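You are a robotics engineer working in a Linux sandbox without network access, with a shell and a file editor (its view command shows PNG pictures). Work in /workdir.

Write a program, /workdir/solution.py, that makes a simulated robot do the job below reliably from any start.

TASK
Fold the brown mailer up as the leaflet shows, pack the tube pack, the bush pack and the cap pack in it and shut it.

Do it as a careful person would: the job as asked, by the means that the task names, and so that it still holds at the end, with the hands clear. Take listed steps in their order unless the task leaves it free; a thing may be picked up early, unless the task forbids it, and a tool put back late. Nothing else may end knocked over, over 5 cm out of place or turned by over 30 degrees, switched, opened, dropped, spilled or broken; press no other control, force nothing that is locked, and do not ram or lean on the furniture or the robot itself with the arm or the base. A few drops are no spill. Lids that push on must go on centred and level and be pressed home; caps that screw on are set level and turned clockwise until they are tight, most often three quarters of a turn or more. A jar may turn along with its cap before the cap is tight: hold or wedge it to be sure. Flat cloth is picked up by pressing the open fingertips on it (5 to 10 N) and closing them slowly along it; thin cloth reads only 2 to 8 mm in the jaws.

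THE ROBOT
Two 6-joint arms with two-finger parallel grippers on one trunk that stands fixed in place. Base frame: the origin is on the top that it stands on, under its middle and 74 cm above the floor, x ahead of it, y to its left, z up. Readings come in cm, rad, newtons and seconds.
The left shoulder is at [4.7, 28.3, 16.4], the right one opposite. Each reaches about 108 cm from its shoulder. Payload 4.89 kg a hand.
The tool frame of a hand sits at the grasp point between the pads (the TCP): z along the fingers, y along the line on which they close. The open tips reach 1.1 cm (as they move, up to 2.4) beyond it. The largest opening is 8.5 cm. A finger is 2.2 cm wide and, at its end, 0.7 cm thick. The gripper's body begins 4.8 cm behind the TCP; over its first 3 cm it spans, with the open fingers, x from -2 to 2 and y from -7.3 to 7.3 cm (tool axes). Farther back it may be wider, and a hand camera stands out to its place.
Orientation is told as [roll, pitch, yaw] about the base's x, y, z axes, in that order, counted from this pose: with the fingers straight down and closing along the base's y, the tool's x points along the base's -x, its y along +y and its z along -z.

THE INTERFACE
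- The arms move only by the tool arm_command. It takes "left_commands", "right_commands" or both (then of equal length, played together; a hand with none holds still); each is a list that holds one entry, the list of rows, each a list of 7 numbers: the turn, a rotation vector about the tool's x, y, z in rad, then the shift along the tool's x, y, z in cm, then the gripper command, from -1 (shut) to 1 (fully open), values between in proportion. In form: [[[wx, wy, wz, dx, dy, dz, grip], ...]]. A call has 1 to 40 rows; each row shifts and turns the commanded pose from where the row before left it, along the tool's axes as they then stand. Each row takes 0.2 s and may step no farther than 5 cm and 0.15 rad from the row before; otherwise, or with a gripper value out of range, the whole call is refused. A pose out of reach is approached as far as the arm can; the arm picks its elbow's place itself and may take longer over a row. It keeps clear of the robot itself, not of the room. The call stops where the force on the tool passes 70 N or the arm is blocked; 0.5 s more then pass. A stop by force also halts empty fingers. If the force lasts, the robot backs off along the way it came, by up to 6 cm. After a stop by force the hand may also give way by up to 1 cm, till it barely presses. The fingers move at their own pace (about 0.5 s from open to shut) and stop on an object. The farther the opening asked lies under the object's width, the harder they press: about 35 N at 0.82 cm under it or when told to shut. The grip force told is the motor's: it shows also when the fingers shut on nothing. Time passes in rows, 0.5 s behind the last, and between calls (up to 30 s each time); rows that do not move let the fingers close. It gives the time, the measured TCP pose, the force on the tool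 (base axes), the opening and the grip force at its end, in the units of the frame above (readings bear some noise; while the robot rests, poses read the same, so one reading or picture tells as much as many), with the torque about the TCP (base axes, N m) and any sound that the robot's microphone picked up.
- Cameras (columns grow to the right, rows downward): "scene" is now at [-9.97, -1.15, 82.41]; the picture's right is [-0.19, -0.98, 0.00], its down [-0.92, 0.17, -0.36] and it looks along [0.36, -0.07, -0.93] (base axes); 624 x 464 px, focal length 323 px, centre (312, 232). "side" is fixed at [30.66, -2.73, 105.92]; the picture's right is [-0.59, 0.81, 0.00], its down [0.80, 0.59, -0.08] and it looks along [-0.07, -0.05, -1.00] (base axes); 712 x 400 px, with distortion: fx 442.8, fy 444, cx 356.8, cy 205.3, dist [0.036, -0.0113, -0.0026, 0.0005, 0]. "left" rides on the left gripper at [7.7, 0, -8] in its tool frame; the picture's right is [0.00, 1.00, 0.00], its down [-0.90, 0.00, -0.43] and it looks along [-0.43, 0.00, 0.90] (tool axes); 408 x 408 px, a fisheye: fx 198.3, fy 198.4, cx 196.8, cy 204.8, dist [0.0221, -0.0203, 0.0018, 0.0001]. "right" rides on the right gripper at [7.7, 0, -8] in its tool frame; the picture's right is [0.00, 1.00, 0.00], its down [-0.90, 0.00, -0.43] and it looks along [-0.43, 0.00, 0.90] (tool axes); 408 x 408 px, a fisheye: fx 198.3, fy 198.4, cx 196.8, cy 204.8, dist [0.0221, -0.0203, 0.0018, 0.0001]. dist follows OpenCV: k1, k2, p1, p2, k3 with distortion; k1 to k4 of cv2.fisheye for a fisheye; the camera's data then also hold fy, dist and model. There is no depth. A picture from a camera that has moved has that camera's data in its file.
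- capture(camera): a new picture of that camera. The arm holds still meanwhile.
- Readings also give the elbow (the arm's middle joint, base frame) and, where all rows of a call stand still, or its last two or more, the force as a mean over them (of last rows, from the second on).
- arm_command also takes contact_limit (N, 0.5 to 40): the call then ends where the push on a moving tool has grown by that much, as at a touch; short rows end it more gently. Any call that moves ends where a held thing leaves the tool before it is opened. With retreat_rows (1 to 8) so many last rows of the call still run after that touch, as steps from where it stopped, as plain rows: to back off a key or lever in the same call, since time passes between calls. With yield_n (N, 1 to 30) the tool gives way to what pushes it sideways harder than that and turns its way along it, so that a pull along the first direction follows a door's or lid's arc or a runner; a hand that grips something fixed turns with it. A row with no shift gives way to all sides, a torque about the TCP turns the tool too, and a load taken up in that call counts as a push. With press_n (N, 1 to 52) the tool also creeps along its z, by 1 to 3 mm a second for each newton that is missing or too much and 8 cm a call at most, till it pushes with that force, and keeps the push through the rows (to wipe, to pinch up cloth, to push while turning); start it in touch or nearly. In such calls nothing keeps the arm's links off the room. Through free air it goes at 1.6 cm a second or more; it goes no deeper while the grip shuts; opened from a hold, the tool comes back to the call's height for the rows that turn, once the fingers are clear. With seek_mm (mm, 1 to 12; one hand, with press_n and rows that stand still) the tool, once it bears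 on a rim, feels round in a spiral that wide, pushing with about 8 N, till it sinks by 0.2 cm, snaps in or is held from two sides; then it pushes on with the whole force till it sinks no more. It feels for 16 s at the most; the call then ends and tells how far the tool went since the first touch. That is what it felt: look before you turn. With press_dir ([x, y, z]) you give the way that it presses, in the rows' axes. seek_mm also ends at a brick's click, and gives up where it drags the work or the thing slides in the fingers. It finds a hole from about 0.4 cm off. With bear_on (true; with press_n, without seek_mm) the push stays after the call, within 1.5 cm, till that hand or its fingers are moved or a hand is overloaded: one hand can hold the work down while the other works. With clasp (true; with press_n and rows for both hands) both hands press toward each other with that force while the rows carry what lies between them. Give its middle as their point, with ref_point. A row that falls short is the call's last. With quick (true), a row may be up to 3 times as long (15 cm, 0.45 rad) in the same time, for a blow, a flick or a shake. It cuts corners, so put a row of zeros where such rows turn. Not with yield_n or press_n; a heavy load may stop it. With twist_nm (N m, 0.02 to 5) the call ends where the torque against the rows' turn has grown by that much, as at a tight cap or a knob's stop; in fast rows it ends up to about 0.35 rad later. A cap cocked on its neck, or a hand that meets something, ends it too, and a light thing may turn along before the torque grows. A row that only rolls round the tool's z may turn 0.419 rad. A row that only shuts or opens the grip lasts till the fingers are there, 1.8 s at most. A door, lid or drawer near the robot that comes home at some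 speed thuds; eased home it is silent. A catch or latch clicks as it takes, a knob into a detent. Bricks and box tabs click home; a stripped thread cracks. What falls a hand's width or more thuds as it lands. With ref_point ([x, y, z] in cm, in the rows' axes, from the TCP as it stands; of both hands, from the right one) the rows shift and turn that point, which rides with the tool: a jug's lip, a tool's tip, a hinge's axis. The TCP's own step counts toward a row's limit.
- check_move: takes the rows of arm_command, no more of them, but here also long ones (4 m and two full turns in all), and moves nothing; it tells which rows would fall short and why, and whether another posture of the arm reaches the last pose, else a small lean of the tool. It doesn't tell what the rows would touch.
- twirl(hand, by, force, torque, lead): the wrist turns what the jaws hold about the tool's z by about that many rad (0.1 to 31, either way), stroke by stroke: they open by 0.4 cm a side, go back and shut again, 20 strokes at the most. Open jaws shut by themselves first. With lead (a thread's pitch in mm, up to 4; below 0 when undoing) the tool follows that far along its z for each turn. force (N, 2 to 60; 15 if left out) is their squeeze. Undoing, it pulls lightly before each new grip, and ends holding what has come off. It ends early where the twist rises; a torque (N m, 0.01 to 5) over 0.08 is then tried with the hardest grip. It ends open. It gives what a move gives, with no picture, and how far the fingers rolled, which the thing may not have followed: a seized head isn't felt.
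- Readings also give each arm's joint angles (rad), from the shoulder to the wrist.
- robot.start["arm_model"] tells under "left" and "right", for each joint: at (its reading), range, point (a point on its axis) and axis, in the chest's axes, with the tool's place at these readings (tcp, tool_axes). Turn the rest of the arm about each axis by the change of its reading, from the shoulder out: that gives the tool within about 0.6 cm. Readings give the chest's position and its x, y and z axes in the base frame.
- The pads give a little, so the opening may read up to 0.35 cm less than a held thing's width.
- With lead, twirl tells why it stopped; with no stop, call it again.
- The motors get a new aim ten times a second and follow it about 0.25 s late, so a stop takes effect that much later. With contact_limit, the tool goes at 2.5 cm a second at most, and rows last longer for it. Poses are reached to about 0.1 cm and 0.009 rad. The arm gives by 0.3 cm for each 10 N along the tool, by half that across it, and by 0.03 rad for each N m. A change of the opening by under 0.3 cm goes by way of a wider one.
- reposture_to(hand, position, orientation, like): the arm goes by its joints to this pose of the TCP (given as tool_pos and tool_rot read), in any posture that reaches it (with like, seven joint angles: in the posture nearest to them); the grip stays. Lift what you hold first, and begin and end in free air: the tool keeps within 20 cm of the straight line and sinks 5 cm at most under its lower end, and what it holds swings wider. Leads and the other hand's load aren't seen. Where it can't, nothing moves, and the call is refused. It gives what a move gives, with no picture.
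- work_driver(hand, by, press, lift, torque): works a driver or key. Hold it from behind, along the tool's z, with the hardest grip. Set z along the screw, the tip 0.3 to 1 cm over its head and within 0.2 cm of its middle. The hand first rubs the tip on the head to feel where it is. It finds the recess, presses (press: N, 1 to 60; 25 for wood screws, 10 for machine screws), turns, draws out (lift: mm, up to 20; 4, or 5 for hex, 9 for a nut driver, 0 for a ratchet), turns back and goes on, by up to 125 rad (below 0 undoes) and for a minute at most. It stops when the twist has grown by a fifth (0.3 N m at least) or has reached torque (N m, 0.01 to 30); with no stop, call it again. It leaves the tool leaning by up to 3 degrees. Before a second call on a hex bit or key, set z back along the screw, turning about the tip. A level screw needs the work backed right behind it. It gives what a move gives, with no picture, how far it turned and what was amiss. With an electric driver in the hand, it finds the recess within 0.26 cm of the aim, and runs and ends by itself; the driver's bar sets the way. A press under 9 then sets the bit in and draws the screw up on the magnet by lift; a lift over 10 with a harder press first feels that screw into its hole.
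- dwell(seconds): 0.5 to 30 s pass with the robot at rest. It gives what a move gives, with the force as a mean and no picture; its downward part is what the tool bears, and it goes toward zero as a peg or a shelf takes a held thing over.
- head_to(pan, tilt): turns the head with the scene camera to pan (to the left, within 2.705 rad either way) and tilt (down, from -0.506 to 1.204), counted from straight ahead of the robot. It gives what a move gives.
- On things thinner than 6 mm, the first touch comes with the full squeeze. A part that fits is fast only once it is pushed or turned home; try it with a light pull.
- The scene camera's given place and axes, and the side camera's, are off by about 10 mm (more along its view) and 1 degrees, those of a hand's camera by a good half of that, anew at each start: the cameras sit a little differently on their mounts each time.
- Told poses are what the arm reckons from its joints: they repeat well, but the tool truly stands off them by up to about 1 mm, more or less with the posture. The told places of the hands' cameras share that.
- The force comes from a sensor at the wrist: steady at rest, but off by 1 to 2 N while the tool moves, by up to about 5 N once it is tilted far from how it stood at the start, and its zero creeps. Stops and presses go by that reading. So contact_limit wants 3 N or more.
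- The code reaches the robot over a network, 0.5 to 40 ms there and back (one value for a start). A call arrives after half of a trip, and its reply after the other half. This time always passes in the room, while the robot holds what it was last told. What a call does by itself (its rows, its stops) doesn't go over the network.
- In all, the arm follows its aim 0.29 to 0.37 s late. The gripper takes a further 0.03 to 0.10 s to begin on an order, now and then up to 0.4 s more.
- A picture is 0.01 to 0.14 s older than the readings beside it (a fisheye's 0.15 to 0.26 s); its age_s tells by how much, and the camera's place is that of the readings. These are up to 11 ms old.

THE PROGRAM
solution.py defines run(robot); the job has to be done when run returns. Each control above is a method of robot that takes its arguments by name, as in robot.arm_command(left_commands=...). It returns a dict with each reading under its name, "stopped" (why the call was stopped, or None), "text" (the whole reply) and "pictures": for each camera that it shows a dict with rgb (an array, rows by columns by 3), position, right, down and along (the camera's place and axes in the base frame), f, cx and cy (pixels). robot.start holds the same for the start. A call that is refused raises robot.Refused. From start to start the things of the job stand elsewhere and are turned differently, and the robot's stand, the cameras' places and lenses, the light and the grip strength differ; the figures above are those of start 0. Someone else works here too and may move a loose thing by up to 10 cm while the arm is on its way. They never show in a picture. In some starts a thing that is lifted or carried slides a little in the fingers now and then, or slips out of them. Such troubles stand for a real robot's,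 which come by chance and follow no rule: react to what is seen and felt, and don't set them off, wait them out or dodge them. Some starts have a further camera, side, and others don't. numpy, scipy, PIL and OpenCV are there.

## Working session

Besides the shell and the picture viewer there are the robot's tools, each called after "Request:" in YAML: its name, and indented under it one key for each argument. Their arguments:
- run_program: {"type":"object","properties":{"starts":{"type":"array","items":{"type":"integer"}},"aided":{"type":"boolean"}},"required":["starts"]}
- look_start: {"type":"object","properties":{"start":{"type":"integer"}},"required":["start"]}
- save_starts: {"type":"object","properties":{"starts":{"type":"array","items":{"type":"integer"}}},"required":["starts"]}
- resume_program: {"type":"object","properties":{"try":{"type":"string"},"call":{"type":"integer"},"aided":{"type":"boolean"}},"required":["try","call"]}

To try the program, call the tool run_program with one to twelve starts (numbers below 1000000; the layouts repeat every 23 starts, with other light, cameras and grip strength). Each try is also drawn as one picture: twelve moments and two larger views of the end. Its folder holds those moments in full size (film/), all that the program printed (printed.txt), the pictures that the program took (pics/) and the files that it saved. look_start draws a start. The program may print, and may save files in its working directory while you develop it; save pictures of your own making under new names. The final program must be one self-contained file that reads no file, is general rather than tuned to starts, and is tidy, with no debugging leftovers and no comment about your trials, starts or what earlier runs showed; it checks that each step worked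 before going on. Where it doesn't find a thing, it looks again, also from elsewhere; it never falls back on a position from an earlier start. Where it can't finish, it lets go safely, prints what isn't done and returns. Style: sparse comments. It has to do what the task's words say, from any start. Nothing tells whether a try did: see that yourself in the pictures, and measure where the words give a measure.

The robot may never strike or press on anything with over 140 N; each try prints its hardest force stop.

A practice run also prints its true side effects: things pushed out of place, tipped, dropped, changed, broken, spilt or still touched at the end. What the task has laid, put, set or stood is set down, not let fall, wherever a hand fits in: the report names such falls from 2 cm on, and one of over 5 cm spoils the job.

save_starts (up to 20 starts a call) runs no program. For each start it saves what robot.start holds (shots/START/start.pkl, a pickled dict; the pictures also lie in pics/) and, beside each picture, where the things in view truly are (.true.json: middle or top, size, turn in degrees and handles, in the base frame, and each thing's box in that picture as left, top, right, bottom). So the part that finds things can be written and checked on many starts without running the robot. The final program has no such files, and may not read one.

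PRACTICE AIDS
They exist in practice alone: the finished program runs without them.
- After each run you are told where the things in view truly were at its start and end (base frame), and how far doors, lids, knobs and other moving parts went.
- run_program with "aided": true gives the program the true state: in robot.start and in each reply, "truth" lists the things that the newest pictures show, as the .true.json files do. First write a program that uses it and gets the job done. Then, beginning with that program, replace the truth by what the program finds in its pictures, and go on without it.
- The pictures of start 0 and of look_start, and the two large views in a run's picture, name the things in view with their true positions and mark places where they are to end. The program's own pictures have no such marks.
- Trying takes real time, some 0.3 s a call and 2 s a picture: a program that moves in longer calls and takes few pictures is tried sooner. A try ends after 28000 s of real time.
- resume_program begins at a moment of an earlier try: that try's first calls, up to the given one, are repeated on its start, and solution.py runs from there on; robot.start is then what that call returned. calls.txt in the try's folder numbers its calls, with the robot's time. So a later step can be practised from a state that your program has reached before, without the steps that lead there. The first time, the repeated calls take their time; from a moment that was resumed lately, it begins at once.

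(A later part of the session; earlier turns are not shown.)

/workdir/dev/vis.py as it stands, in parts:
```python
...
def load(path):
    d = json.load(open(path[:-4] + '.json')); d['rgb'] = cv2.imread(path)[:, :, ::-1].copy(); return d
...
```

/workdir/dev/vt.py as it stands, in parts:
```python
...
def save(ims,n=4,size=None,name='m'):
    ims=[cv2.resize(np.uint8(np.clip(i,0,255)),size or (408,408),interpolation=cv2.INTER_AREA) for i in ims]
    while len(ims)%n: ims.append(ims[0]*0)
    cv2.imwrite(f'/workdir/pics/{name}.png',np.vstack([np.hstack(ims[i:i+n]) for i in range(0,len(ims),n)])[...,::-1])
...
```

```bash
cd /workdir/src; sed -n 480,807p job.py
```

```text
        def press(lid, gap=7.5):
            c, s = cs(lid)
            return self.at(-2, 6.3 - 7.5 * s + 0.15 * c - gap / 2, 6.8 + 7.5 * c + 0.15 * s, 180, gap=gap)

        stop = lambda v, z: self.at(7, v, z, 0, 80, 22)
        self.approach(lambda: {w: straddle(27, 66, 1.5, 5), h: stop(10, 6)}, 24)
        bot.move({w: [straddle(27, 66, 1.5)], h: [stop(7.3, 3)]}, step=2)
        bot.go(w, [straddle(*x) for x in ((30, 75), (36, 88), (45, 105), (55, 110), (61, 110), (67, 108))], step=1, turn=0.08)
        bot.go(w, [press(68, 6), press(70)], step=1, turn=0.08)
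        bot.go(w, [press(a) for a in (80, 88, 92, 92)], step=0.4)
        bot.wait(8)
        bot.go(w, [press(a) for a in (88, 80, 60)], step=0.4)
        bot.move({w: [press(40), self.at(-20, -3, 16, 180, gap=8.5)], h: [stop(10, 14), self.at(20, -3, 16, 0, gap=8.5)]})
        self.state.update({'lid': 94, 'tuck': 85, ('wing', 1): 89, ('wing', -1): 89})


class Job(Folder):
    """Finds the things, moves the packs and takes the steps in their order."""

    def __init__(self, robot):
        super().__init__(robot)
        self.packs, self.carrying, self.todo = {}, None, 'find the mailer'

    def survey(self):
        """Look at the flat blank from two sides; its outline also tells how the cameras sit."""
        bot, mounts = self.bot, self.eyes.mounts
        self.robot.head_to(pan=0, tilt=1.2)
        for _ in range(3):
            bot.move({h: bot.over(h, (A(30, 17 * m, 30), DOWN, -1), 40) for h, m in SIDE.items()})
            first = self.eyes.views()
            bot.move({h: [self.at(22, -33, 20, 0, 300, 15, m=m, where=(0, 0, 90))] for h, m in SIDE.items()})
            self.views = first + self.eyes.views()
            match, self.state = track_mailer(self.views, {}, mounts=mounts)
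            shift = A(*placed(track_mailer(self.views[3:4], self.state)[1])) - placed(track_mailer(first[:1], self.state)[1])
            if match > 0.75 and np.abs(shift[:2]).max() < 0.6:
                self.packs = {name: find_pack(name, self.views) for name in PACKS}
                return
            for mount in mounts.values():
                mount[:] = 0
        raise Stuck('the flat blank is not seen')

    def seek(self, name):
        """Look for a pack all over the table, from one place after another."""
        self.free(*SIDE)
        self.park(left=0, right=0)
        for x, y, i in ((38, 30, 0), (30, 14, 0), (42, 50, 1), (34, 78, 2)):
            self.bot.move({h: [(A(x, y * m, 34), DOWN, -1)] for h, m in SIDE.items()})
            self.packs[name] = find_pack(name, self.eyes.views())
            if self.packs[name]:
                break
        self.park(left=0, right=0)
        if not self.packs[name]:
            raise Stuck('the %s pack is not seen' % name)

    # ---- packs

    def local(self, name):
        """A pack's outline in the mailer's frame."""
        shape = box(*PACKS[name])
        P = shape.place(self.packs[name], shape.rim, shape.owner) - (self.state['x'], self.state['y'], 0)
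        return (P @ rot(UP, self.state['yaw']))[:, :2]

    def inside(self, name):
        return bool(self.clicks[-1] and self.packs[name] and (np.abs(self.local(name).mean(0)) < (9.5, 5.9)).all())

    def packed(self, name):
        return self.inside(name) and np.abs(self.local(name)[:, 0]).max() < 9.1 and self.local(name)[:, 1].min() > -5

    def obstacles(self, name, state=None):
        P = MAILER.place(state or self.state, MAILER.fill[:, :3], MAILER.fill[:, 3].astype(int))
        found = [(p, p, 0.9) for p in P[P[:, 2] > 2]]
        for neighbour, pack in self.packs.items():
            if pack and neighbour != name and not self.inside(neighbour):
                length, width, _ = PACKS[neighbour]
                middle, half = A(pack['x'], pack['y'], -0.5), A(*cs(pack['yaw']), 0) * (length - width) / 2
                found.append((middle - half, middle + half, width / 2))
        return found

    def grasp(self, pack, cam, tilt, gap, back=0):
        """Jaws across a pack, the camera over its end cam and the wrist tilted away from that end."""
        z = pack.get('z', 0) + 0.35 + 1.1 * abs(cs(tilt)[1])
        p, R, _ = self.at(0, 0, z, cam, cam + 180, tilt, gap=3.5, where=placed(pack))
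        return p - back * R[:, 2], R, jaws(gap)

    def plan_carry(self, name, goals, tilts, state=None):
        """The way to take a pack to one of the goals that leaves most room, or None."""
        pack, width, best = self.packs[name], PACKS[name][1], (0, None)
        around = self.obstacles(name, state)
        for tilt, idle, h, cam in product(tilts, range(3), SIDE, (0, 180)):
            cost = 0.02 * abs(tilt) + 0.3 * idle
            if best[0] > 2 - cost:
                continue
            near = around + capsules(other(h), park_pose(other(h), idle))
            hover, grasp = self.grasp(pack, cam, tilt, 8.5, 8), self.grasp(pack, cam, tilt, width + 2)
            start = nearest_park(h, hover[0])
            way_in = [park_pose(h, start), shifted(hover, UP * (30 - hover[0][2])), hover]
            room = path_margin(h, way_in + [grasp][self.inside(name):], near, best[0] + cost)
            for goal, flip, route in product(goals, (0, 180), range(3)) if room > best[0] + cost else ():
                if best[0] > min(room, 2) - cost - 0.2 * route - 0.01:
                    continue
                goal = {**goal, 'yaw': goal['yaw'] + flip}
                way = self.carry_way(self.grasp(pack, cam, tilt, 0), self.grasp(goal, cam, tilt, 0), route, self.inside(name))
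                score = min(room, path_margin(h, way, near, best[0] + cost), 2) - cost - 0.2 * route
                if score > best[0]:
                    best = score, dict(hand=h, idle=idle, start=start, cam=cam, tilt=tilt, goal=goal, route=route)
        return best[1]

    def carry_way(self, source, goal, route, from_box):
        """Low over the table, low round the arm's foot, or high; it ends above the goal."""
        x, y, yaw = placed(self.state)
        side, boxed = np.sign(source[0][1] - y), self.clicks[-1] and abs(goal[0][1] - y) < 10
        front = -2 * A(*cs(yaw + 90), 0)
        lift = 28 if route == 2 else 9.5 if from_box else 2.6
        way = [shifted(source, UP * lift)]
        if route == 1:
            way.append((A(36, 37 * side, way[0][0][2]), *source[1:]))
        if not boxed:
            return way + [shifted(goal, UP * lift)]
        if route < 2 and not from_box:
            way += [(A(x + 3, y + 23 * side, goal[0][2] + z), *goal[1:]) for z in (2.6, 9)]
        return way + [shifted(goal, front + UP * max(lift, 9)), shifted(goal, front + UP * 9)]

    def carry(self, name, goals, tilts):
        bot, width = self.bot, PACKS[name][1]
        self.free(*SIDE)
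        for _ in range(4):
            plan = self.plan_carry(name, goals, tilts)
            if not plan:
                raise Stuck('the %s pack is out of reach' % name)
            h, before = plan['hand'], self.packs[name]
            pose = lambda pack, *x: self.grasp(pack, plan['cam'], plan['tilt'], *x)
            self.park(**{h: plan['start'], other(h): plan['idle']})
            bot.go(h, bot.over(h, pose(before, 8.5, 12 if self.inside(name) else 8), 30))
            self.look()
            pack = self.packs[name] = find_pack(name, self.own_view(h), before, 4)
            if pack and np.hypot(pack['x'] - before['x'], pack['y'] - before['y']) < 2:
                pack['yaw'] = before['yaw'] + wrap(pack['yaw'] - before['yaw'], 180)
                if abs(pack['yaw'] - before['yaw']) < 20:
                    break
            bot.go(h, [shifted(bot.cmd[h], UP * (30 - bot.cmd[h][0][2]))])
            self.packs[name] = find_pack(name, self.eyes.views(), before, 13)
            if not self.packs[name]:
                self.seek(name)
        else:
            raise Stuck('the %s pack does not stay in place' % name)
        boxed = self.inside(name)
        gap = width + (1.2 if boxed else 2.6)
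        bot.go(h, [pose(pack, gap, 8), pose(pack, gap, 8), pose(pack, gap, 2.5)], step=3)
        bot.go(h, [pose(pack, gap)], step=0.5, contact_limit=10)
        bot.go(h, [(*bot.cmd[h][:2], jaws(g)) for g in (width + 0.5, width - 0.3, width - 1.2, width - 1.2, width - 1.2)])
        self.packs[name], self.carrying, held = None, h, jaws(width - 1.2)
        for p, R, _ in self.carry_way(pose(pack, 0), pose(plan['goal'], 0), plan['route'], boxed):
            if bot.opening(h) < width - 0.8:
                self.carrying = None
                raise Stuck('the %s pack is not in the jaws' % name)
            bot.go(h, [(p, R, held)], step=2.5, turn=0.1)
        self.set_down(h, (*pose(plan['goal'], 0)[:2], held), width)
        self.packs[name] = plan['goal']
        return h

    def set_down(self, h, pose, width):
        bot = self.bot
        bot.go(h, [shifted(pose, UP * min(7, bot.cmd[h][0][2] - pose[0][2]))], step=1.5)
        bot.go(h, [shifted(pose, -0.25 * UP)], step=0.5, contact_limit=7)
        p, R, _ = bot.cmd[h]
        self.carrying = None
        bot.go(h, [(p + 0.1 * UP, R, jaws(width + 0.6))] * 3 + [(p + 3 * UP, R, jaws(width + 0.6))], step=1)
        bot.go(h, [shifted(bot.cmd[h], 7 * UP)], step=2.5)

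    def own_view(self, h):
        return [v for v in self.views if v.name == h]

    def swept(self):
        """Points of the table over which the blank and the hands pass during the folding."""
        places = [placed(self.state)]
        if abs(wrap(places[0][2] - 90)) > 60:
            places += self.turn_way(1) + self.turn_way(-1)[::-1] + [(25.7, 0, 90)]
        places += [(max(places[-1][0], 32), *places[-1][1:]), (36.5, 0, 90), (WORK - 4, 0, 90)]
        points = [grid(WORK - 1, 0, 10, 27, 1)]
        for a, b in zip(np.array(places), np.array(places[1:])):
            for f in np.linspace(0, 1, 7):
                where = a + f * A(*(b - a)[:2], wrap(b[2] - a[2]))
                points.append(MAILER.place(dict(zip(('x', 'y', 'yaw'), where)), MAILER.rim[::2], MAILER.owner[::2]))
        return cKDTree(np.vstack(points)[:, :2])

    def clearance(self, name, pack, swept):
        shape = box(*PACKS[name])
        return swept.query(shape.place(pack, shape.rim[::3], shape.owner[::3])[:, :2])[0].min()

    def set_aside(self, name):
        pack, swept = self.packs[name], self.swept()
        spots = [dict(x=x, y=y * m, yaw=yaw) for x, y, m, yaw in product(range(12, 33, 2), range(22, 51, 2), (1, -1), (0, 90))]
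        others = [(n, p) for n, p in self.packs.items() if n != name and p and not self.inside(n)]

        def vacant(spot):
            half = A(*PACKS[name][:2])[::1 if spot['yaw'] == 0 else -1] / 2
            foot = np.linalg.norm(np.maximum(np.abs((spot['x'] - 6, abs(spot['y']) - 42)) - half, 0))
            return (spot['x'] + half[0] < 34.5 and abs(spot['y']) + half[1] < 50 and foot > 13
                    and self.clearance(name, spot, swept) > 2.5
                    and all(np.hypot(spot['x'] - p['x'], spot['y'] - p['y']) > (PACKS[name][0] + PACKS[n][0]) / 2 + 3.5
                            for n, p in others))

        spots = sorted(filter(vacant, spots), key=lambda s: np.hypot(s['x'] - 29, s['y'] - 35 * np.sign(pack['y'])))
        h = self.carry(name, spots[:12] + spots[12::6], (0, 15, -15, 30, 42))
        self.look()
        self.packs[name] = find_pack(name, self.own_view(h), self.packs[name], 4)
        self.bot.go(h, [shifted(self.bot.cmd[h], UP * (30 - self.bot.cmd[h][0][2]))])
        self.park(left=0, right=0)

    def clear_away(self, name):
        if not self.packs[name]:
            self.seek(name)
        if not self.out_of_way(name):
            self.set_aside(name)

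    def out_of_way(self, name):
        return bool(self.packs[name]) and self.clearance(name, self.packs[name], self.swept()) > 1

    def slot(self, name):
        u, v = SLOTS[name]
        x, y, _ = self.at(u, v, 0, 0)[0]
        return dict(x=x, y=y, z=0.3, yaw=self.state['yaw'])

    def inspect(self, h):
        """Look into the mailer from above and find the packs that should be in it."""
        inside = [name for name in PACKS if self.inside(name)]
        self.bot.go(h, self.bot.over(h, self.at(-4, -3, 13, 0, gap=8.5, m=SIDE[h]), 14))
        self.look()
        for name in inside:
            self.packs[name] = find_pack(name, self.own_view(h), {**self.state, 'z': 0.3}, 8)

    def pack(self, name):
        self.centre()
        if not self.packs[name]:
            self.seek(name)
        if not self.inside(name) and not self.plan_carry(name, [self.slot(name)], (0,)):
            self.set_aside(name)
        self.inspect(self.carry(name, [self.slot(name)], (0,)))

    def push_back(self, name):
        """Slide a pack along the floor to the back wall."""
        bot = self.bot
        h = min(SIDE, key=lambda h: abs(bot.cmd[h][0][1]))
        outline = self.local(name)
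        tips = lambda v, z: self.at(outline[:, 0].mean(), v, z, 270, gap=4)
        first = max(outline[:, 1].min() - 1.7, -4.4)
        bot.go(h, bot.over(h, tips(first, 9), 14) + [tips(first, 4)], step=3)
        bot.go(h, [tips(first, 0.8)], step=0.5, contact_limit=7)
        last = 4.75 - PACKS[name][1]
        bot.go(h, [tips(last, 0.8), tips(last - 1, 0.8)], step=0.5)
        bot.go(h, [tips(-1, 11)], step=3)
        self.inspect(h)

    # ---- the sequence

    def back_off(self):
        """Let go of everything and take the hands clear."""
        bot = self.bot
        if self.carrying:
            p, R, grip = bot.cmd[self.carrying]
            self.set_down(self.carrying, (A(p[0], p[1], 2.5), R, grip), bot.opening(self.carrying))
        for h in sorted(SIDE, key=lambda h: h in self.holds):
            if h in self.holds:
                self.free(h)
            elif bot.cmd[h][0][2] < 28:
                self.withdraw(h)
        self.park(left=0, right=0)

    def step(self, words, action, done, *unsure):
        self.todo, why = words, 'it did not hold'
        for self.retry in range(4):
            if done():
                return
            try:
                action()
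                self.look(*unsure)
            except Stuck as trouble:
                why = trouble
                self.back_off()
                self.look(*unsure)
        if not done():
            raise Stuck(why)

    def fold(self, words, action, crease, least, *args):
        self.step(words, lambda: action(*args), lambda: self.angle(crease) > least, crease)

    def run(self):
        self.survey()
        for name in PACKS:
            self.step('move the %s pack aside' % name, lambda: self.clear_away(name), lambda: self.out_of_way(name))
        faces_away = lambda: abs(wrap(self.state['yaw'] - 90)) < 60
        flaps = ('inner', 1), ('inner', -1)
        self.step('lift a flap', self.raise_handle, lambda: faces_away() or max(map(self.angle, flaps)) > 20, *flaps)
        self.step('turn the blank round', self.turn_round, faces_away)
        self.fold('raise the front wall', self.raise_front, 'front', 20)
        self.fold('raise the back wall', self.raise_back, 'back', 40)
        self.fold('set the front wall upright', self.set_front, 'front', 70)
        for m in (-1, 1):
            self.fold('turn in a back ear', self.back_ear, ('back ear', m), 35, m)
            self.fold('turn in a front ear', self.front_ear, ('front ear', m), 45, m)
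        for m in (1, -1):
            self.fold('crease an inner wall', self.crease_inner, ('inner', m), 40, m)
            self.fold('raise a side wall', self.crease_outer, ('outer', m), 20, m)
            self.step('roll a side wall over the ears', lambda: self.roll(m), lambda: self.clicks[m])
        for name in PACKS:
            self.step('pack the %s pack' % name, lambda: self.pack(name), lambda: self.packed(name))
            if name == 'tube':
                self.step('push the tube pack to the back', lambda: self.push_back(name),
                          lambda: not self.packs[name] or self.local(name)[:, 1].mean() > 3.4)
        self.park(left=0, right=0)
        self.fold('fold the tuck flap', self.fold_tuck, 'tuck', 40)
        self.step('fold the lid wings in', self.fold_wings, lambda: min(self.angle(('wing', m)) for m in (1, -1)) > 50,
                  'lid', ('wing', 1), ('wing', -1))
        self.step('shut the lid', self.shut, lambda: self.angle('lid') + self.angle('back') > 168, 'lid')
        self.park(left=0, right=0)


def run(robot):
    job = Job(robot)
    try:
        job.run()
    except (Stuck, robot.Refused) as trouble:
        print('Not done: %s (%s), nor the steps after it.' % (job.todo, trouble))
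        try:
            job.back_off()
        except (Stuck, robot.Refused):
            print('The hands could not be taken fully clear.')
```

```bash
cd /workdir/src; cat dev.py x1.py x2.py fake.py mk.sh last.sh; ls ../dev ../shots | head -80; cat ../dev/t6.py
```

```text
# ---- development wrapper
import sys, pickle, time, traceback
_LOG = open('log.txt', 'w')
def log(*a): print(*a, file=_LOG, flush=True)
NAMES = {'front wall': 'front', 'back wall': 'back', 'lid': 'lid', 'tuck flap': 'tuck'}
for _s, _m in (('right', 1), ('left', -1)):
    for _a, _b in (('front ear', 'front ear'), ('back ear', 'back ear'), ('outer wall', 'outer'), ('wall top', 'top'), ('inner wall', 'inner'), ('lid wing', 'wing')): NAMES[_s + ' ' + _a] = (_b, _m)
def short(k): return k[:2].upper() if isinstance(k, str) else ''.join(w[0] for w in k[0].split()).upper() + '+-'[k[1] < 0]
def truth(r): return {t['name'].replace('brown mailer ', ''): t for t in r.get('truth', [])}
def true_state(r):
    t = truth(r); s = {NAMES[k]: t[k]['now'] for k in NAMES if k in t}
    if 'brown mailer' in t: m = t['brown mailer']; s.update(x=m['centre'][0], y=m['centre'][1], yaw=m['yaw'])
    return s
class Count:
    def __init__(s, r): s._r = r; s.n = 0; s.start = r.start; s.Refused = r.Refused; s.known = {}; s.shown = {}
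    def __getattr__(s, k):
        def f(**kw):
            s.n += 1; r = getattr(s._r, k)(**kw); s.reply = r; s.known.update(true_state(r))
            if r.get('stopped') and 'held thing' not in r['stopped']: log('   STOP', r['stopped'][:90])
            return r
        return f
    def news(s):
        out = ''
        if 'x' in s.known and any(abs(s.known[k] - s.shown.get(k, 999)) > t for k, t in (('x', 0.25), ('y', 0.25), ('yaw', 1.1))):
            out += '@%.1f,%.1f,%.0f ' % tuple(s.known[k] for k in ('x', 'y', 'yaw')); s.shown.update({k: s.known[k] for k in ('x', 'y', 'yaw')})
        for k in NAMES.values():
            if k in s.known and abs(s.known[k] - s.shown.get(k, 0)) > 2.5: out += '%s=%.0f ' % (short(k), s.known[k]); s.shown[k] = s.known[k]
        return out
def caller():
    f = sys._getframe(2)
    while f.f_code.co_name in ('go', 'move', '_move', 'both', '<lambda>', 'approach'): f = f.f_back
    return '%s+%d' % (f.f_code.co_name, f.f_lineno - f.f_code.co_firstlineno)
_play = Bot.play
def _devplay(s, path, **kw):
    tag = caller()
    for h, P in path.items():
        o = other(h); ms = [margin(h, x, capsules(o, path[o][i] if o in path else s.cmd[o])) for i, x in enumerate(P)]
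        if min(ms) < 0.3: log('   MARGIN', tag, h, int(np.argmin(ms)), len(P), round(min(ms), 1), np.round(P[int(np.argmin(ms))][0], 1))
    heard = s.heard
    try: _play(s, path, **kw)
    finally:
        msg = ''
        for h in path:
            e = s.pose(h)[0] - s.cmd[h][0]; f = s.force(h); msg += ' ' + h[0]
            if np.linalg.norm(e) > 0.25: msg += ' e' + ','.join('%.1f' % x for x in e)
            if np.linalg.norm(f) > 3: msg += ' F' + ','.join('%.0f' % x for x in f)
            if abs(s.opening(h) - (s.cmd[h][2] + 1) * 4.25) > 0.12: msg += ' op%.2f' % s.opening(h)
        if not QUIET: log('#%d' % s.robot.n, tag + msg, s.robot.news(), s.heard[len(heard):], '' if 'held thing' not in (s.last['stopped'] or '') else 'LEFT')
Bot.play = _devplay
QUIET = False
def run(robot):
    t0 = time.time()
    try: main(Count(robot))
    except Exception: log(''.join(traceback.format_exc().splitlines(True)[-9:]))
    log('real', round(time.time() - t0))
_views = Eyes.views
K = [0]
def _devviews(s):
    s.bot.wait(0.5); pics = {}; seen = {}; things = {}; robot = s.robot
    class Keep:
        def capture(_, camera):
            r = robot.capture(camera=camera); pics[camera] = dict(r['pictures'][camera]); seen.update(true_state(r)); things.update(truth(r)); return r
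    s.robot = Keep(); wait = s.bot.wait; s.bot.wait = lambda t: None
    try: V = _views(s)
    finally: s.robot = robot; s.bot.wait = wait
    robot.things.update(things); robot.seen = seen
    pickle.dump(dict(pics=pics, seen=seen, known=dict(robot.known), things=things, expect=dict(JOB.state), packs=dict(JOB.packs), clicks=dict(JOB.clicks), mounts=s.mounts, greys=s.greys, poses={h: s.bot.pose(h) for h in SIDE}, n=robot.n), open('look%02d.pkl' % K[0], 'wb')); K[0] += 1
    return V
Eyes.views = _devviews
_track = track_mailer
def track_mailer(views, state, unsure=(), mounts=None):
    match, s = _track(views, state, unsure, mounts); r = JOB.robot; T = r.known
    if len(views) > 1:
        if 'x' in T: msg = 'err %.2f,%.2f,%.1f ' % (s['x'] - T['x'], s['y'] - T['y'], wrap(s['yaw'] - T['yaw'])) + ' '.join('%s %.0f/%.0f' % (short(n), s.get(n, 0), T[n]) for n in r.seen if n not in ('x', 'y', 'yaw') and n[0] not in ('top',) and abs(s.get(n, 0) - T[n]) > 9)
        else: msg = '%.1f,%.1f,%.0f' % placed(s)
        log('#%d look %d q%.2f' % (r.n, K[0] - 1, match), msg, ' '.join('?%s=%.0f' % (short(n), s[n]) for n in unsure), r.news())
    return match, s
_find = find_pack
def find_pack(name, views, near=None, reach=12):
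    s = _find(name, views, near, reach); t = JOB.robot.things.get(name + ' pack')
    log('   find', name, K[0] - 1, s and '%.1f,%.1f,%.0f' % placed(s), s and t and 'err %.2f,%.2f,%.1f z%.1f' % (s['x'] - t['centre'][0], s['y'] - t['centre'][1], wrap(s['yaw'] - t['yaw'], 180), t['centre'][2]))
    return s
_stuck = Stuck.__init__
def _devstuck(s, *a): _stuck(s, *a); log('   STUCK', *a)
Stuck.__init__ = _devstuck
_plan = Job.plan_carry
def _devplan(s, name, *a):
    t = time.time(); p = _plan(s, name, *a); log('   plan', name, p and {k: (np.round(placed(v), 1).tolist() if k == 'goal' else v) for k, v in p.items()}, '%.1fs' % (time.time() - t)); return p
Job.plan_carry = _devplan
_step = Job.step
def _devstep(s, words, action, done, *unsure):
    def act():
        pickle.dump(dict(state=s.state, packs=s.packs, clicks=s.clicks, mounts=s.eyes.mounts, greys=s.eyes.greys, holds=list(s.holds), cmd=s.bot.cmd, ground=getattr(s, 'ground', 0)), open('at%03d.pkl' % s.robot.n, 'wb'))
        log('== %s try %d #%d t=%.0f' % (words, s.retry, s.robot.n, s.bot.last.get('clock', 0))); action()
    _step(s, words, act, done, *unsure)
Job.step = _devstep
def main(robot):
    global JOB
    robot.things = {}; robot.seen = {}; JOB = Job(robot)
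    try: JOB.run(); log('DONE t=%.0f' % JOB.bot.last['clock'])
    except Stuck: log('FAILED', JOB.todo); JOB.back_off()
def dump(j, tag):
    k = j.robot.known; b = j.bot
    log(tag, ' '.join('%s=%.1f' % (short(n), k[n]) for n in NAMES.values() if n in k and n[0] != 'wing' and n not in ('tuck',)), '@%.1f,%.1f,%.0f' % (k['x'], k['y'], k['yaw']), 'z%.2f' % b.pose('left')[0][2], 'op%.2f' % b.opening('left'), np.round(b.force('left')), np.round(b.force('right')))
def main(robot):
    global QUIET; QUIET = True
    j = Aided(robot); b = j.bot; j.state.update(x=31.6, y=-0.4, yaw=90); m = 1; w = 'left'
    def see():
        for c in ('scene', 'left', 'right'): robot.capture(camera=c)
    b.cmd['right'] = (*b.cmd['right'][:2], -1)
    def P(u, z, lean, gap, finger=1):
        (c, s), half = cs(lean), finger * max(gap, 1) / 2
        return j.at(u - half * c, 2.5, z + half * s + 0.9, 90, 0, lean, 33, gap, m)
    see(); dump(j, 'start')
    b.go(w, [P(10.5, -0.6, 0, 0.9)] * 3, step=0.2); see(); dump(j, 'fast'); log(b.heard)
    b.wait(2); see(); dump(j, 'wait'); log(b.heard)
    b.go(w, [P(10.5, -1.1, 0, 0.9)] * 2, step=0.2); see(); dump(j, 'more'); log(b.heard)
import sys,pickle,json,glob
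FAKE=True
exec(open('/workdir/solution.py').read().replace("open('log.txt', 'w')","sys.stdout").replace('pickle.dump(','(lambda *a: 0)(').replace("open('at%03d.pkl' % s.robot.n, 'wb')",'0'))
QUIET=len(sys.argv)<3
class Fake:
    class Refused(Exception): pass
    def __init__(s,n):
        s.start=pickle.load(open(f'/workdir/shots/{n}/start.pkl','rb')); s.t=0
        T={}
        for k in (n+46,n+23,n):
            for f in glob.glob(f'/workdir/shots/{k}/pics/*.true.json'):
                for t in json.load(open(f))['things']: T[t['name']]=t
        s.start['truth']=list(T.values()); s.r=dict(s.start,text='')
        s.P={h:[A(*s.r[h+'_tool_pos']),Rot.from_euler('xyz',s.r[h+'_tool_rot']).as_matrix()@DOWN] for h in SIDE}
    def arm_command(s,**k):
        n=0
        for h in SIDE:
            for row in k.get(h+'_commands',[[]])[0]:
                p,R=s.P[h]; assert np.linalg.norm(row[3:6])<=5.001 and np.linalg.norm(row[:3])<=0.1501,row
                s.P[h]=[p+R@A(*row[3:6]),R@Rot.from_rotvec(row[:3]).as_matrix()]; s.r[h+'_opening']=(row[6]+1)*4.25
            n=max(n,len(k.get(h+'_commands',[[]])[0]))
            s.r[h+'_tool_pos']=list(s.P[h][0]); s.r[h+'_tool_rot']=list(Rot.from_matrix(s.P[h][1]@DOWN).as_euler('xyz'))
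        s.t+=n*0.2+0.5; s.r['text']='heard: click, click'; s.r['stopped']=None; s.r['clock']=s.t
        return dict(s.r)
    def dwell(s,seconds): s.t+=seconds; return dict(s.r)
    def head_to(s,**k): return dict(s.r)
class FakeEyes:
    def __init__(s,*a): s.mounts={}; s.greys={}
    def views(s): return []
Eyes=FakeEyes
def look(s,*u): s.views=[]
Folder.look=look
Folder.check_pinch=lambda s,h: None
def survey(s):
    s.bot.move({h: [s.at(22, -33, 20, 0, 300, 15, m=m, where=(0, 0, 90))] for h, m in SIDE.items()})
    t=truth(s.robot.start); s.state={k:v for k,v in true_state(s.robot.start).items() if k in('x','y','yaw')}
    s.packs={n:dict(x=t[n+' pack']['centre'][0],y=t[n+' pack']['centre'][1],yaw=t[n+' pack']['yaw']) for n in PACKS}
Job.survey=survey
def find_pack(name,views,near=None,reach=0): return dict(JOB.packs[name])
_pb=Job.push_back
def pb(s,name):
    _pb(s,name); p=s.at(0,4,0,0)[0]; s.packs[name].update(x=p[0],y=p[1])
Job.push_back=pb
Bot.opening=lambda s,h: s.last[h+'_opening']+(1.2 if getattr(globals().get('JOB'),'carrying',None)==h else 0)
Bot.force=lambda s,h: A(0,0,0)
Job.step=_step if QUIET else _devstep
for n in (range(23) if sys.argv[1]=='all' else sys.argv[1].split(',')):
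    print('start',n); f=Fake(int(n)); run(f); print('time',round(f.t))
#!/bin/bash
cd /workdir/src; cat core.py see.py view.py job.py "$@" > ../solution.py
#!/bin/bash
cd /workdir; for D in $(ls -d runs/* | tail -${1:-1}); do echo $D; cat $D/log.txt | cut -c1-200; tail -5 $D/printed.txt; done
../dev:
base.py
bot.py
e1.py
e2.py
e3.py
fake.py
job.py
job_v1.py
kin.py
last.sh
lay.py
looks.py
mk.sh
off.py
steps.py
t1.py
t2.py
t3.py
t4.py
t5.py
t6.py
t_lid.py
t_reach.py
t_tab.py
vis.py
vt.py
wrap.py

../shots:
0
1
10
11
12
13
14
15
16
17
18
19
2
20
21
22
23
24
3
32
4
46
5
55
6
7
8
9
src='/workdir/src/'
exec(''.join(open(src+f).read() for f in ('core.py','see.py','view.py','job.py')))
import glob,json
j=Job.__new__(Job); j.packs={}; j.clicks={1:0,-1:0}
j.state=dict(x=29.5,y=0,yaw=90,front=85,back=86); j.state.update({(n,m):90 for n in ('outer','top','inner','front ear','back ear') for m in (1,-1)})
box_=j.obstacles('x')
PK=[(38,30,30),(58,30,40),(50,52,30),(34,78,30),(8,86,30),(55,10,45)]
for n in range(23):
    T={}
    for k in (n+46,n+23,n):
        for f in glob.glob(f'/workdir/shots/{k}/pics/*.true.json'):
            for t in json.load(open(f))['things']: T[t['name']]=t
    out='%2d'%n
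    for p in PACKS:
        if p+' pack' not in T: out+=' | ?'; continue
        t=T[p+' pack']; pk=dict(x=t['centre'][0],y=t['centre'][1],yaw=t['yaw']); res=[]
        for ar in ([],box_):
            best=(-99,)
            for tilt,i,h,cam in product((0,15,-15,30,42,52),range(len(PK)),SIDE,(0,180)):
                o=other(h); mm=min(margin(h,j.grasp(pk,cam,tilt,7,b),ar+capsules(o,(A(*PK[i])*(1,SIDE[o],1),DOWN,1))) for b in (0,7))
                best=max(best,(min(mm,1.5)-0.01*abs(tilt)-0.05*i,h[0],tilt,i))
            res.append('%4.1f %s%3d p%d'%best)
        out+=' | %s %3.0f,%3.0f %s /%s'%(p[0],pk['x'],pk['y'],*res)
    print(out)
```

View /workdir/start0/pics/000_scene.png

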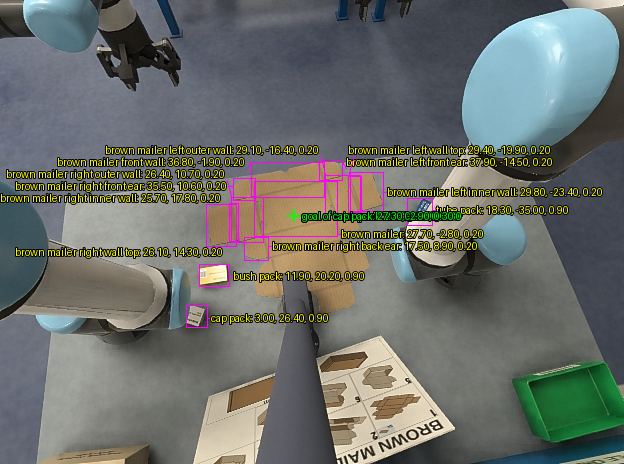

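```bash
cd /workdir; time python3 dev/t6.py; cat dev/lay.py | head -30; ls pics | head -50
```

```text
 0 | t  18,-35  1.0 l-15 p1 / 1.0 l-15 p1 | b  12, 20  1.4 r  0 p3 / 1.4 l 15 p0 | c   3, 26  1.4 r  0 p3 / 1.4 r  0 p3
 1 | t  22,-38  1.3 l 15 p1 / 1.3 l 15 p1 | b  24, 34  1.4 r  0 p1 / 1.4 r  0 p1 | c   7, 28  1.2 r 15 p4 / 0.9 r  0 p4
 2 | t  26,-45  1.4 l  0 p1 / 1.4 l  0 p1 | b  22, 29  1.5 r  0 p0 / 1.5 r  0 p0 | c   6, 29  1.3 r  0 p4 / 1.3 r  0 p4
 3 | t  28,-39  1.4 l  0 p1 / 1.4 l  0 p1 | b   7, 20  1.4 r  0 p3 / 1.2 r-15 p2 | c  23, 28  1.4 r  0 p1 / 1.4 r  0 p1
 4 | t  23,-56  1.4 r 15 p0 / 1.4 r 15 p0 | b  23, 32  1.4 r  0 p1 / 1.4 r  0 p1 | c  28, 23  1.5 l  0 p0 / 1.5 l  0 p0
 5 | t  22,-27  1.5 l  0 p0 / 1.5 l  0 p0 | b  25, 40  1.4 r  0 p1 / 1.4 r  0 p1 | c  34, 32  1.5 l  0 p0 / 1.5 l  0 p0
 6 | t  15,-30  1.3 l-15 p1 / 1.3 l-15 p1 | b  28, 36  1.4 r  0 p1 / 1.4 r  0 p1 | c  17, 36 -1.4 r 15 p1 /-1.4 r 15 p1
 7 | t  20,-45  1.3 l 15 p1 / 1.3 l 15 p1 | b  19, 25  1.3 r  0 p4 / 1.3 r-15 p1 | c   6, 23  1.4 r  0 p3 / 1.2 r 15 p3
 8 | t  23,-44  1.4 l  0 p1 / 1.4 l  0 p1 | b  26, 30  1.4 r  0 p1 / 1.4 r  0 p1 | c  15, 32  1.2 r-15 p4 / 1.2 r-15 p4
 9 | t  26, 38  1.4 r  0 p1 / 1.4 r  0 p1 | b  10,-21  1.4 l  0 p3 / 1.2 r 30 p0 | c  17,-33  0.7 l 42 p4 /-0.2 l-15 p1
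10 | t   0,-27  1.4 l  0 p3 / 1.4 l  0 p3 | b  21, 31  1.5 r  0 p0 / 1.5 r  0 p0 | c   0, 29  1.2 r-15 p2 / 1.2 r-15 p2
11 | t  19,-41  1.2 l 30 p0 / 0.5 l-15 p0 | b  30, 41  1.4 r  0 p1 / 1.4 r  0 p1 | c  30, 30  1.4 r  0 p1 / 1.4 r  0 p1
12 | t  34,-45  1.5 r  0 p0 / 1.5 r  0 p0 | b  24, 43  1.4 r  0 p1 / 1.4 r  0 p1 | c  35, 29  1.5 l  0 p0 / 1.5 l  0 p0
13 | t  29,-27  1.5 r  0 p0 / 1.5 r  0 p0 | b  23, 36  1.4 r  0 p1 / 1.4 r  0 p1 | c  33, 43  1.4 r  0 p1 / 1.4 l  0 p0
14 | t  20,-38  0.7 l 15 p1 / 0.5 l  0 p5 | b  34, 34  1.5 l  0 p0 / 1.5 l  0 p0 | c   9, 24  1.4 r  0 p3 / 1.2 l 30 p0
15 | t  27,-54  1.4 r 15 p0 / 1.4 r 15 p0 | b  15, 21  1.4 r  0 p3 / 1.2 r 15 p4 | c  31, 18  1.5 r  0 p0 /-0.7 l  0 p0
16 | t  27,-60  1.5 r  0 p0 / 1.5 r  0 p0 | b  23, 17  1.5 r  0 p0 /-1.0 r 52 p0 | c   9, 16  1.4 r  0 p2 / 1.4 l 15 p0
17 | t  30,-36  1.4 l  0 p1 / 1.4 l  0 p1 | b  35, 41  1.5 l  0 p0 / 1.5 l  0 p0 | c  18, 31  1.3 r-15 p1 / 1.3 r-15 p1
18 | t  24, 44  1.4 r  0 p1 / 1.4 r  0 p1 | b  19,-31  1.2 l  0 p5 / 1.2 l  0 p5 | c  32,-16  1.5 r  0 p0 /-2.5 r 52 p0
19 | t  23,-36  1.4 l  0 p1 / 1.4 l  0 p1 | b  31, 33  1.4 r  0 p1 / 1.4 r  0 p1 | c   8, 29 -0.4 r 42 p3 /-0.4 r 42 p3
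20 | t  27, 36  1.4 r  0 p1 / 1.4 r  0 p1 | b  30,-14  1.5 r  0 p0 / 0.9 l 52 p1 | c  15,-28  1.3 l  0 p4 / 1.3 l  0 p4
21 | t  25,-44  1.4 l  0 p1 / 1.4 l  0 p1 | b   4, 24  1.4 r  0 p3 / 1.4 r  0 p3 | c  19, 30  1.3 r  0 p4 / 1.3 r  0 p4
22 | t  22,-30  1.5 l  0 p0 / 1.5 l  0 p0 | b  20, 36  0.7 r 15 p1 / 0.7 r 15 p1 | c  33, 34  1.5 l  0 p0 / 1.5 l  0 p0
import json,glob
def things(n):
    T={}
    for f in glob.glob(f'/workdir/shots/{n}/pics/*.true.json'):
        for t in json.load(open(f))['things']: T[t['name']]=t
    return T
if __name__=='__main__':
    for n in range(23):
        T={}
        for k in (n,n+23,n+46): T.update(things(k))
        m=T['brown mailer']
        print(n,m['centre'][:2],m['yaw'],' | '.join('%s %s %s'%(k[:4],T[k]['centre'][:2],T[k]['yaw']) if k in T else k[:4]+' ?' for k in ('tube pack','bush pack','cap pack')))
    print(things(0)['tube pack'],things(0)['bush pack'],things(0)['cap pack'],things(0)['brown mailer inside'], things(0).keys())
m.png
real	0m24.118s
user	0m24.123s
sys	0m0.071s
```

```bash
cd /workdir; python3 - <<'E'
import glob,json,pickle
import numpy as np
# everything that the truth files name, with sizes, to know what stands around the table
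seen={}
for n in range(23):
    for f in glob.glob(f'shots/{n}/pics/*.true.json'):
        for t in json.load(open(f))['things']:
            if 'mailer' in t['name'] or 'pack' in t['name']: continue
            seen.setdefault(t['name'],{})[n]=t
for k,v in seen.items(): print(k,len(v),[ (n,t.get('centre'),t.get('size')) for n,t in list(v.items())[:4]])
from PIL import Image
ims=[Image.open(f'shots/{n}/pics/000_scene.png').resize((416,309)) for n in (1,2,4,6,9,12,14,16,18,19,20,22)]
W=Image.new('RGB',(416*4,309*3))
for i,im in enumerate(ims): W.paste(im,(416*(i%4),309*(i//4)))
W.save('pics/m.png')
E
```

```text
leaflet 3 [(9, [55.8, 9.5, 13.3], [42.0, 19.3, 26.5]), (18, [59.3, 13.3, 13.3], [42.0, 19.3, 26.5]), (20, [57.0, 14.0, 13.3], [42.0, 19.3, 26.5])]
supply carton 2 [(9, [63.5, -41.0, 5.0], [19.0, 12.0, 10.0]), (20, [63.5, -41.0, 5.0], [19.0, 12.0, 10.0])]
bench bin 2 [(18, [63.5, 61.0, 3.0], [19.0, 12.0, 6.0]), (20, [63.5, 61.0, 3.0], [19.0, 12.0, 6.0])]
```

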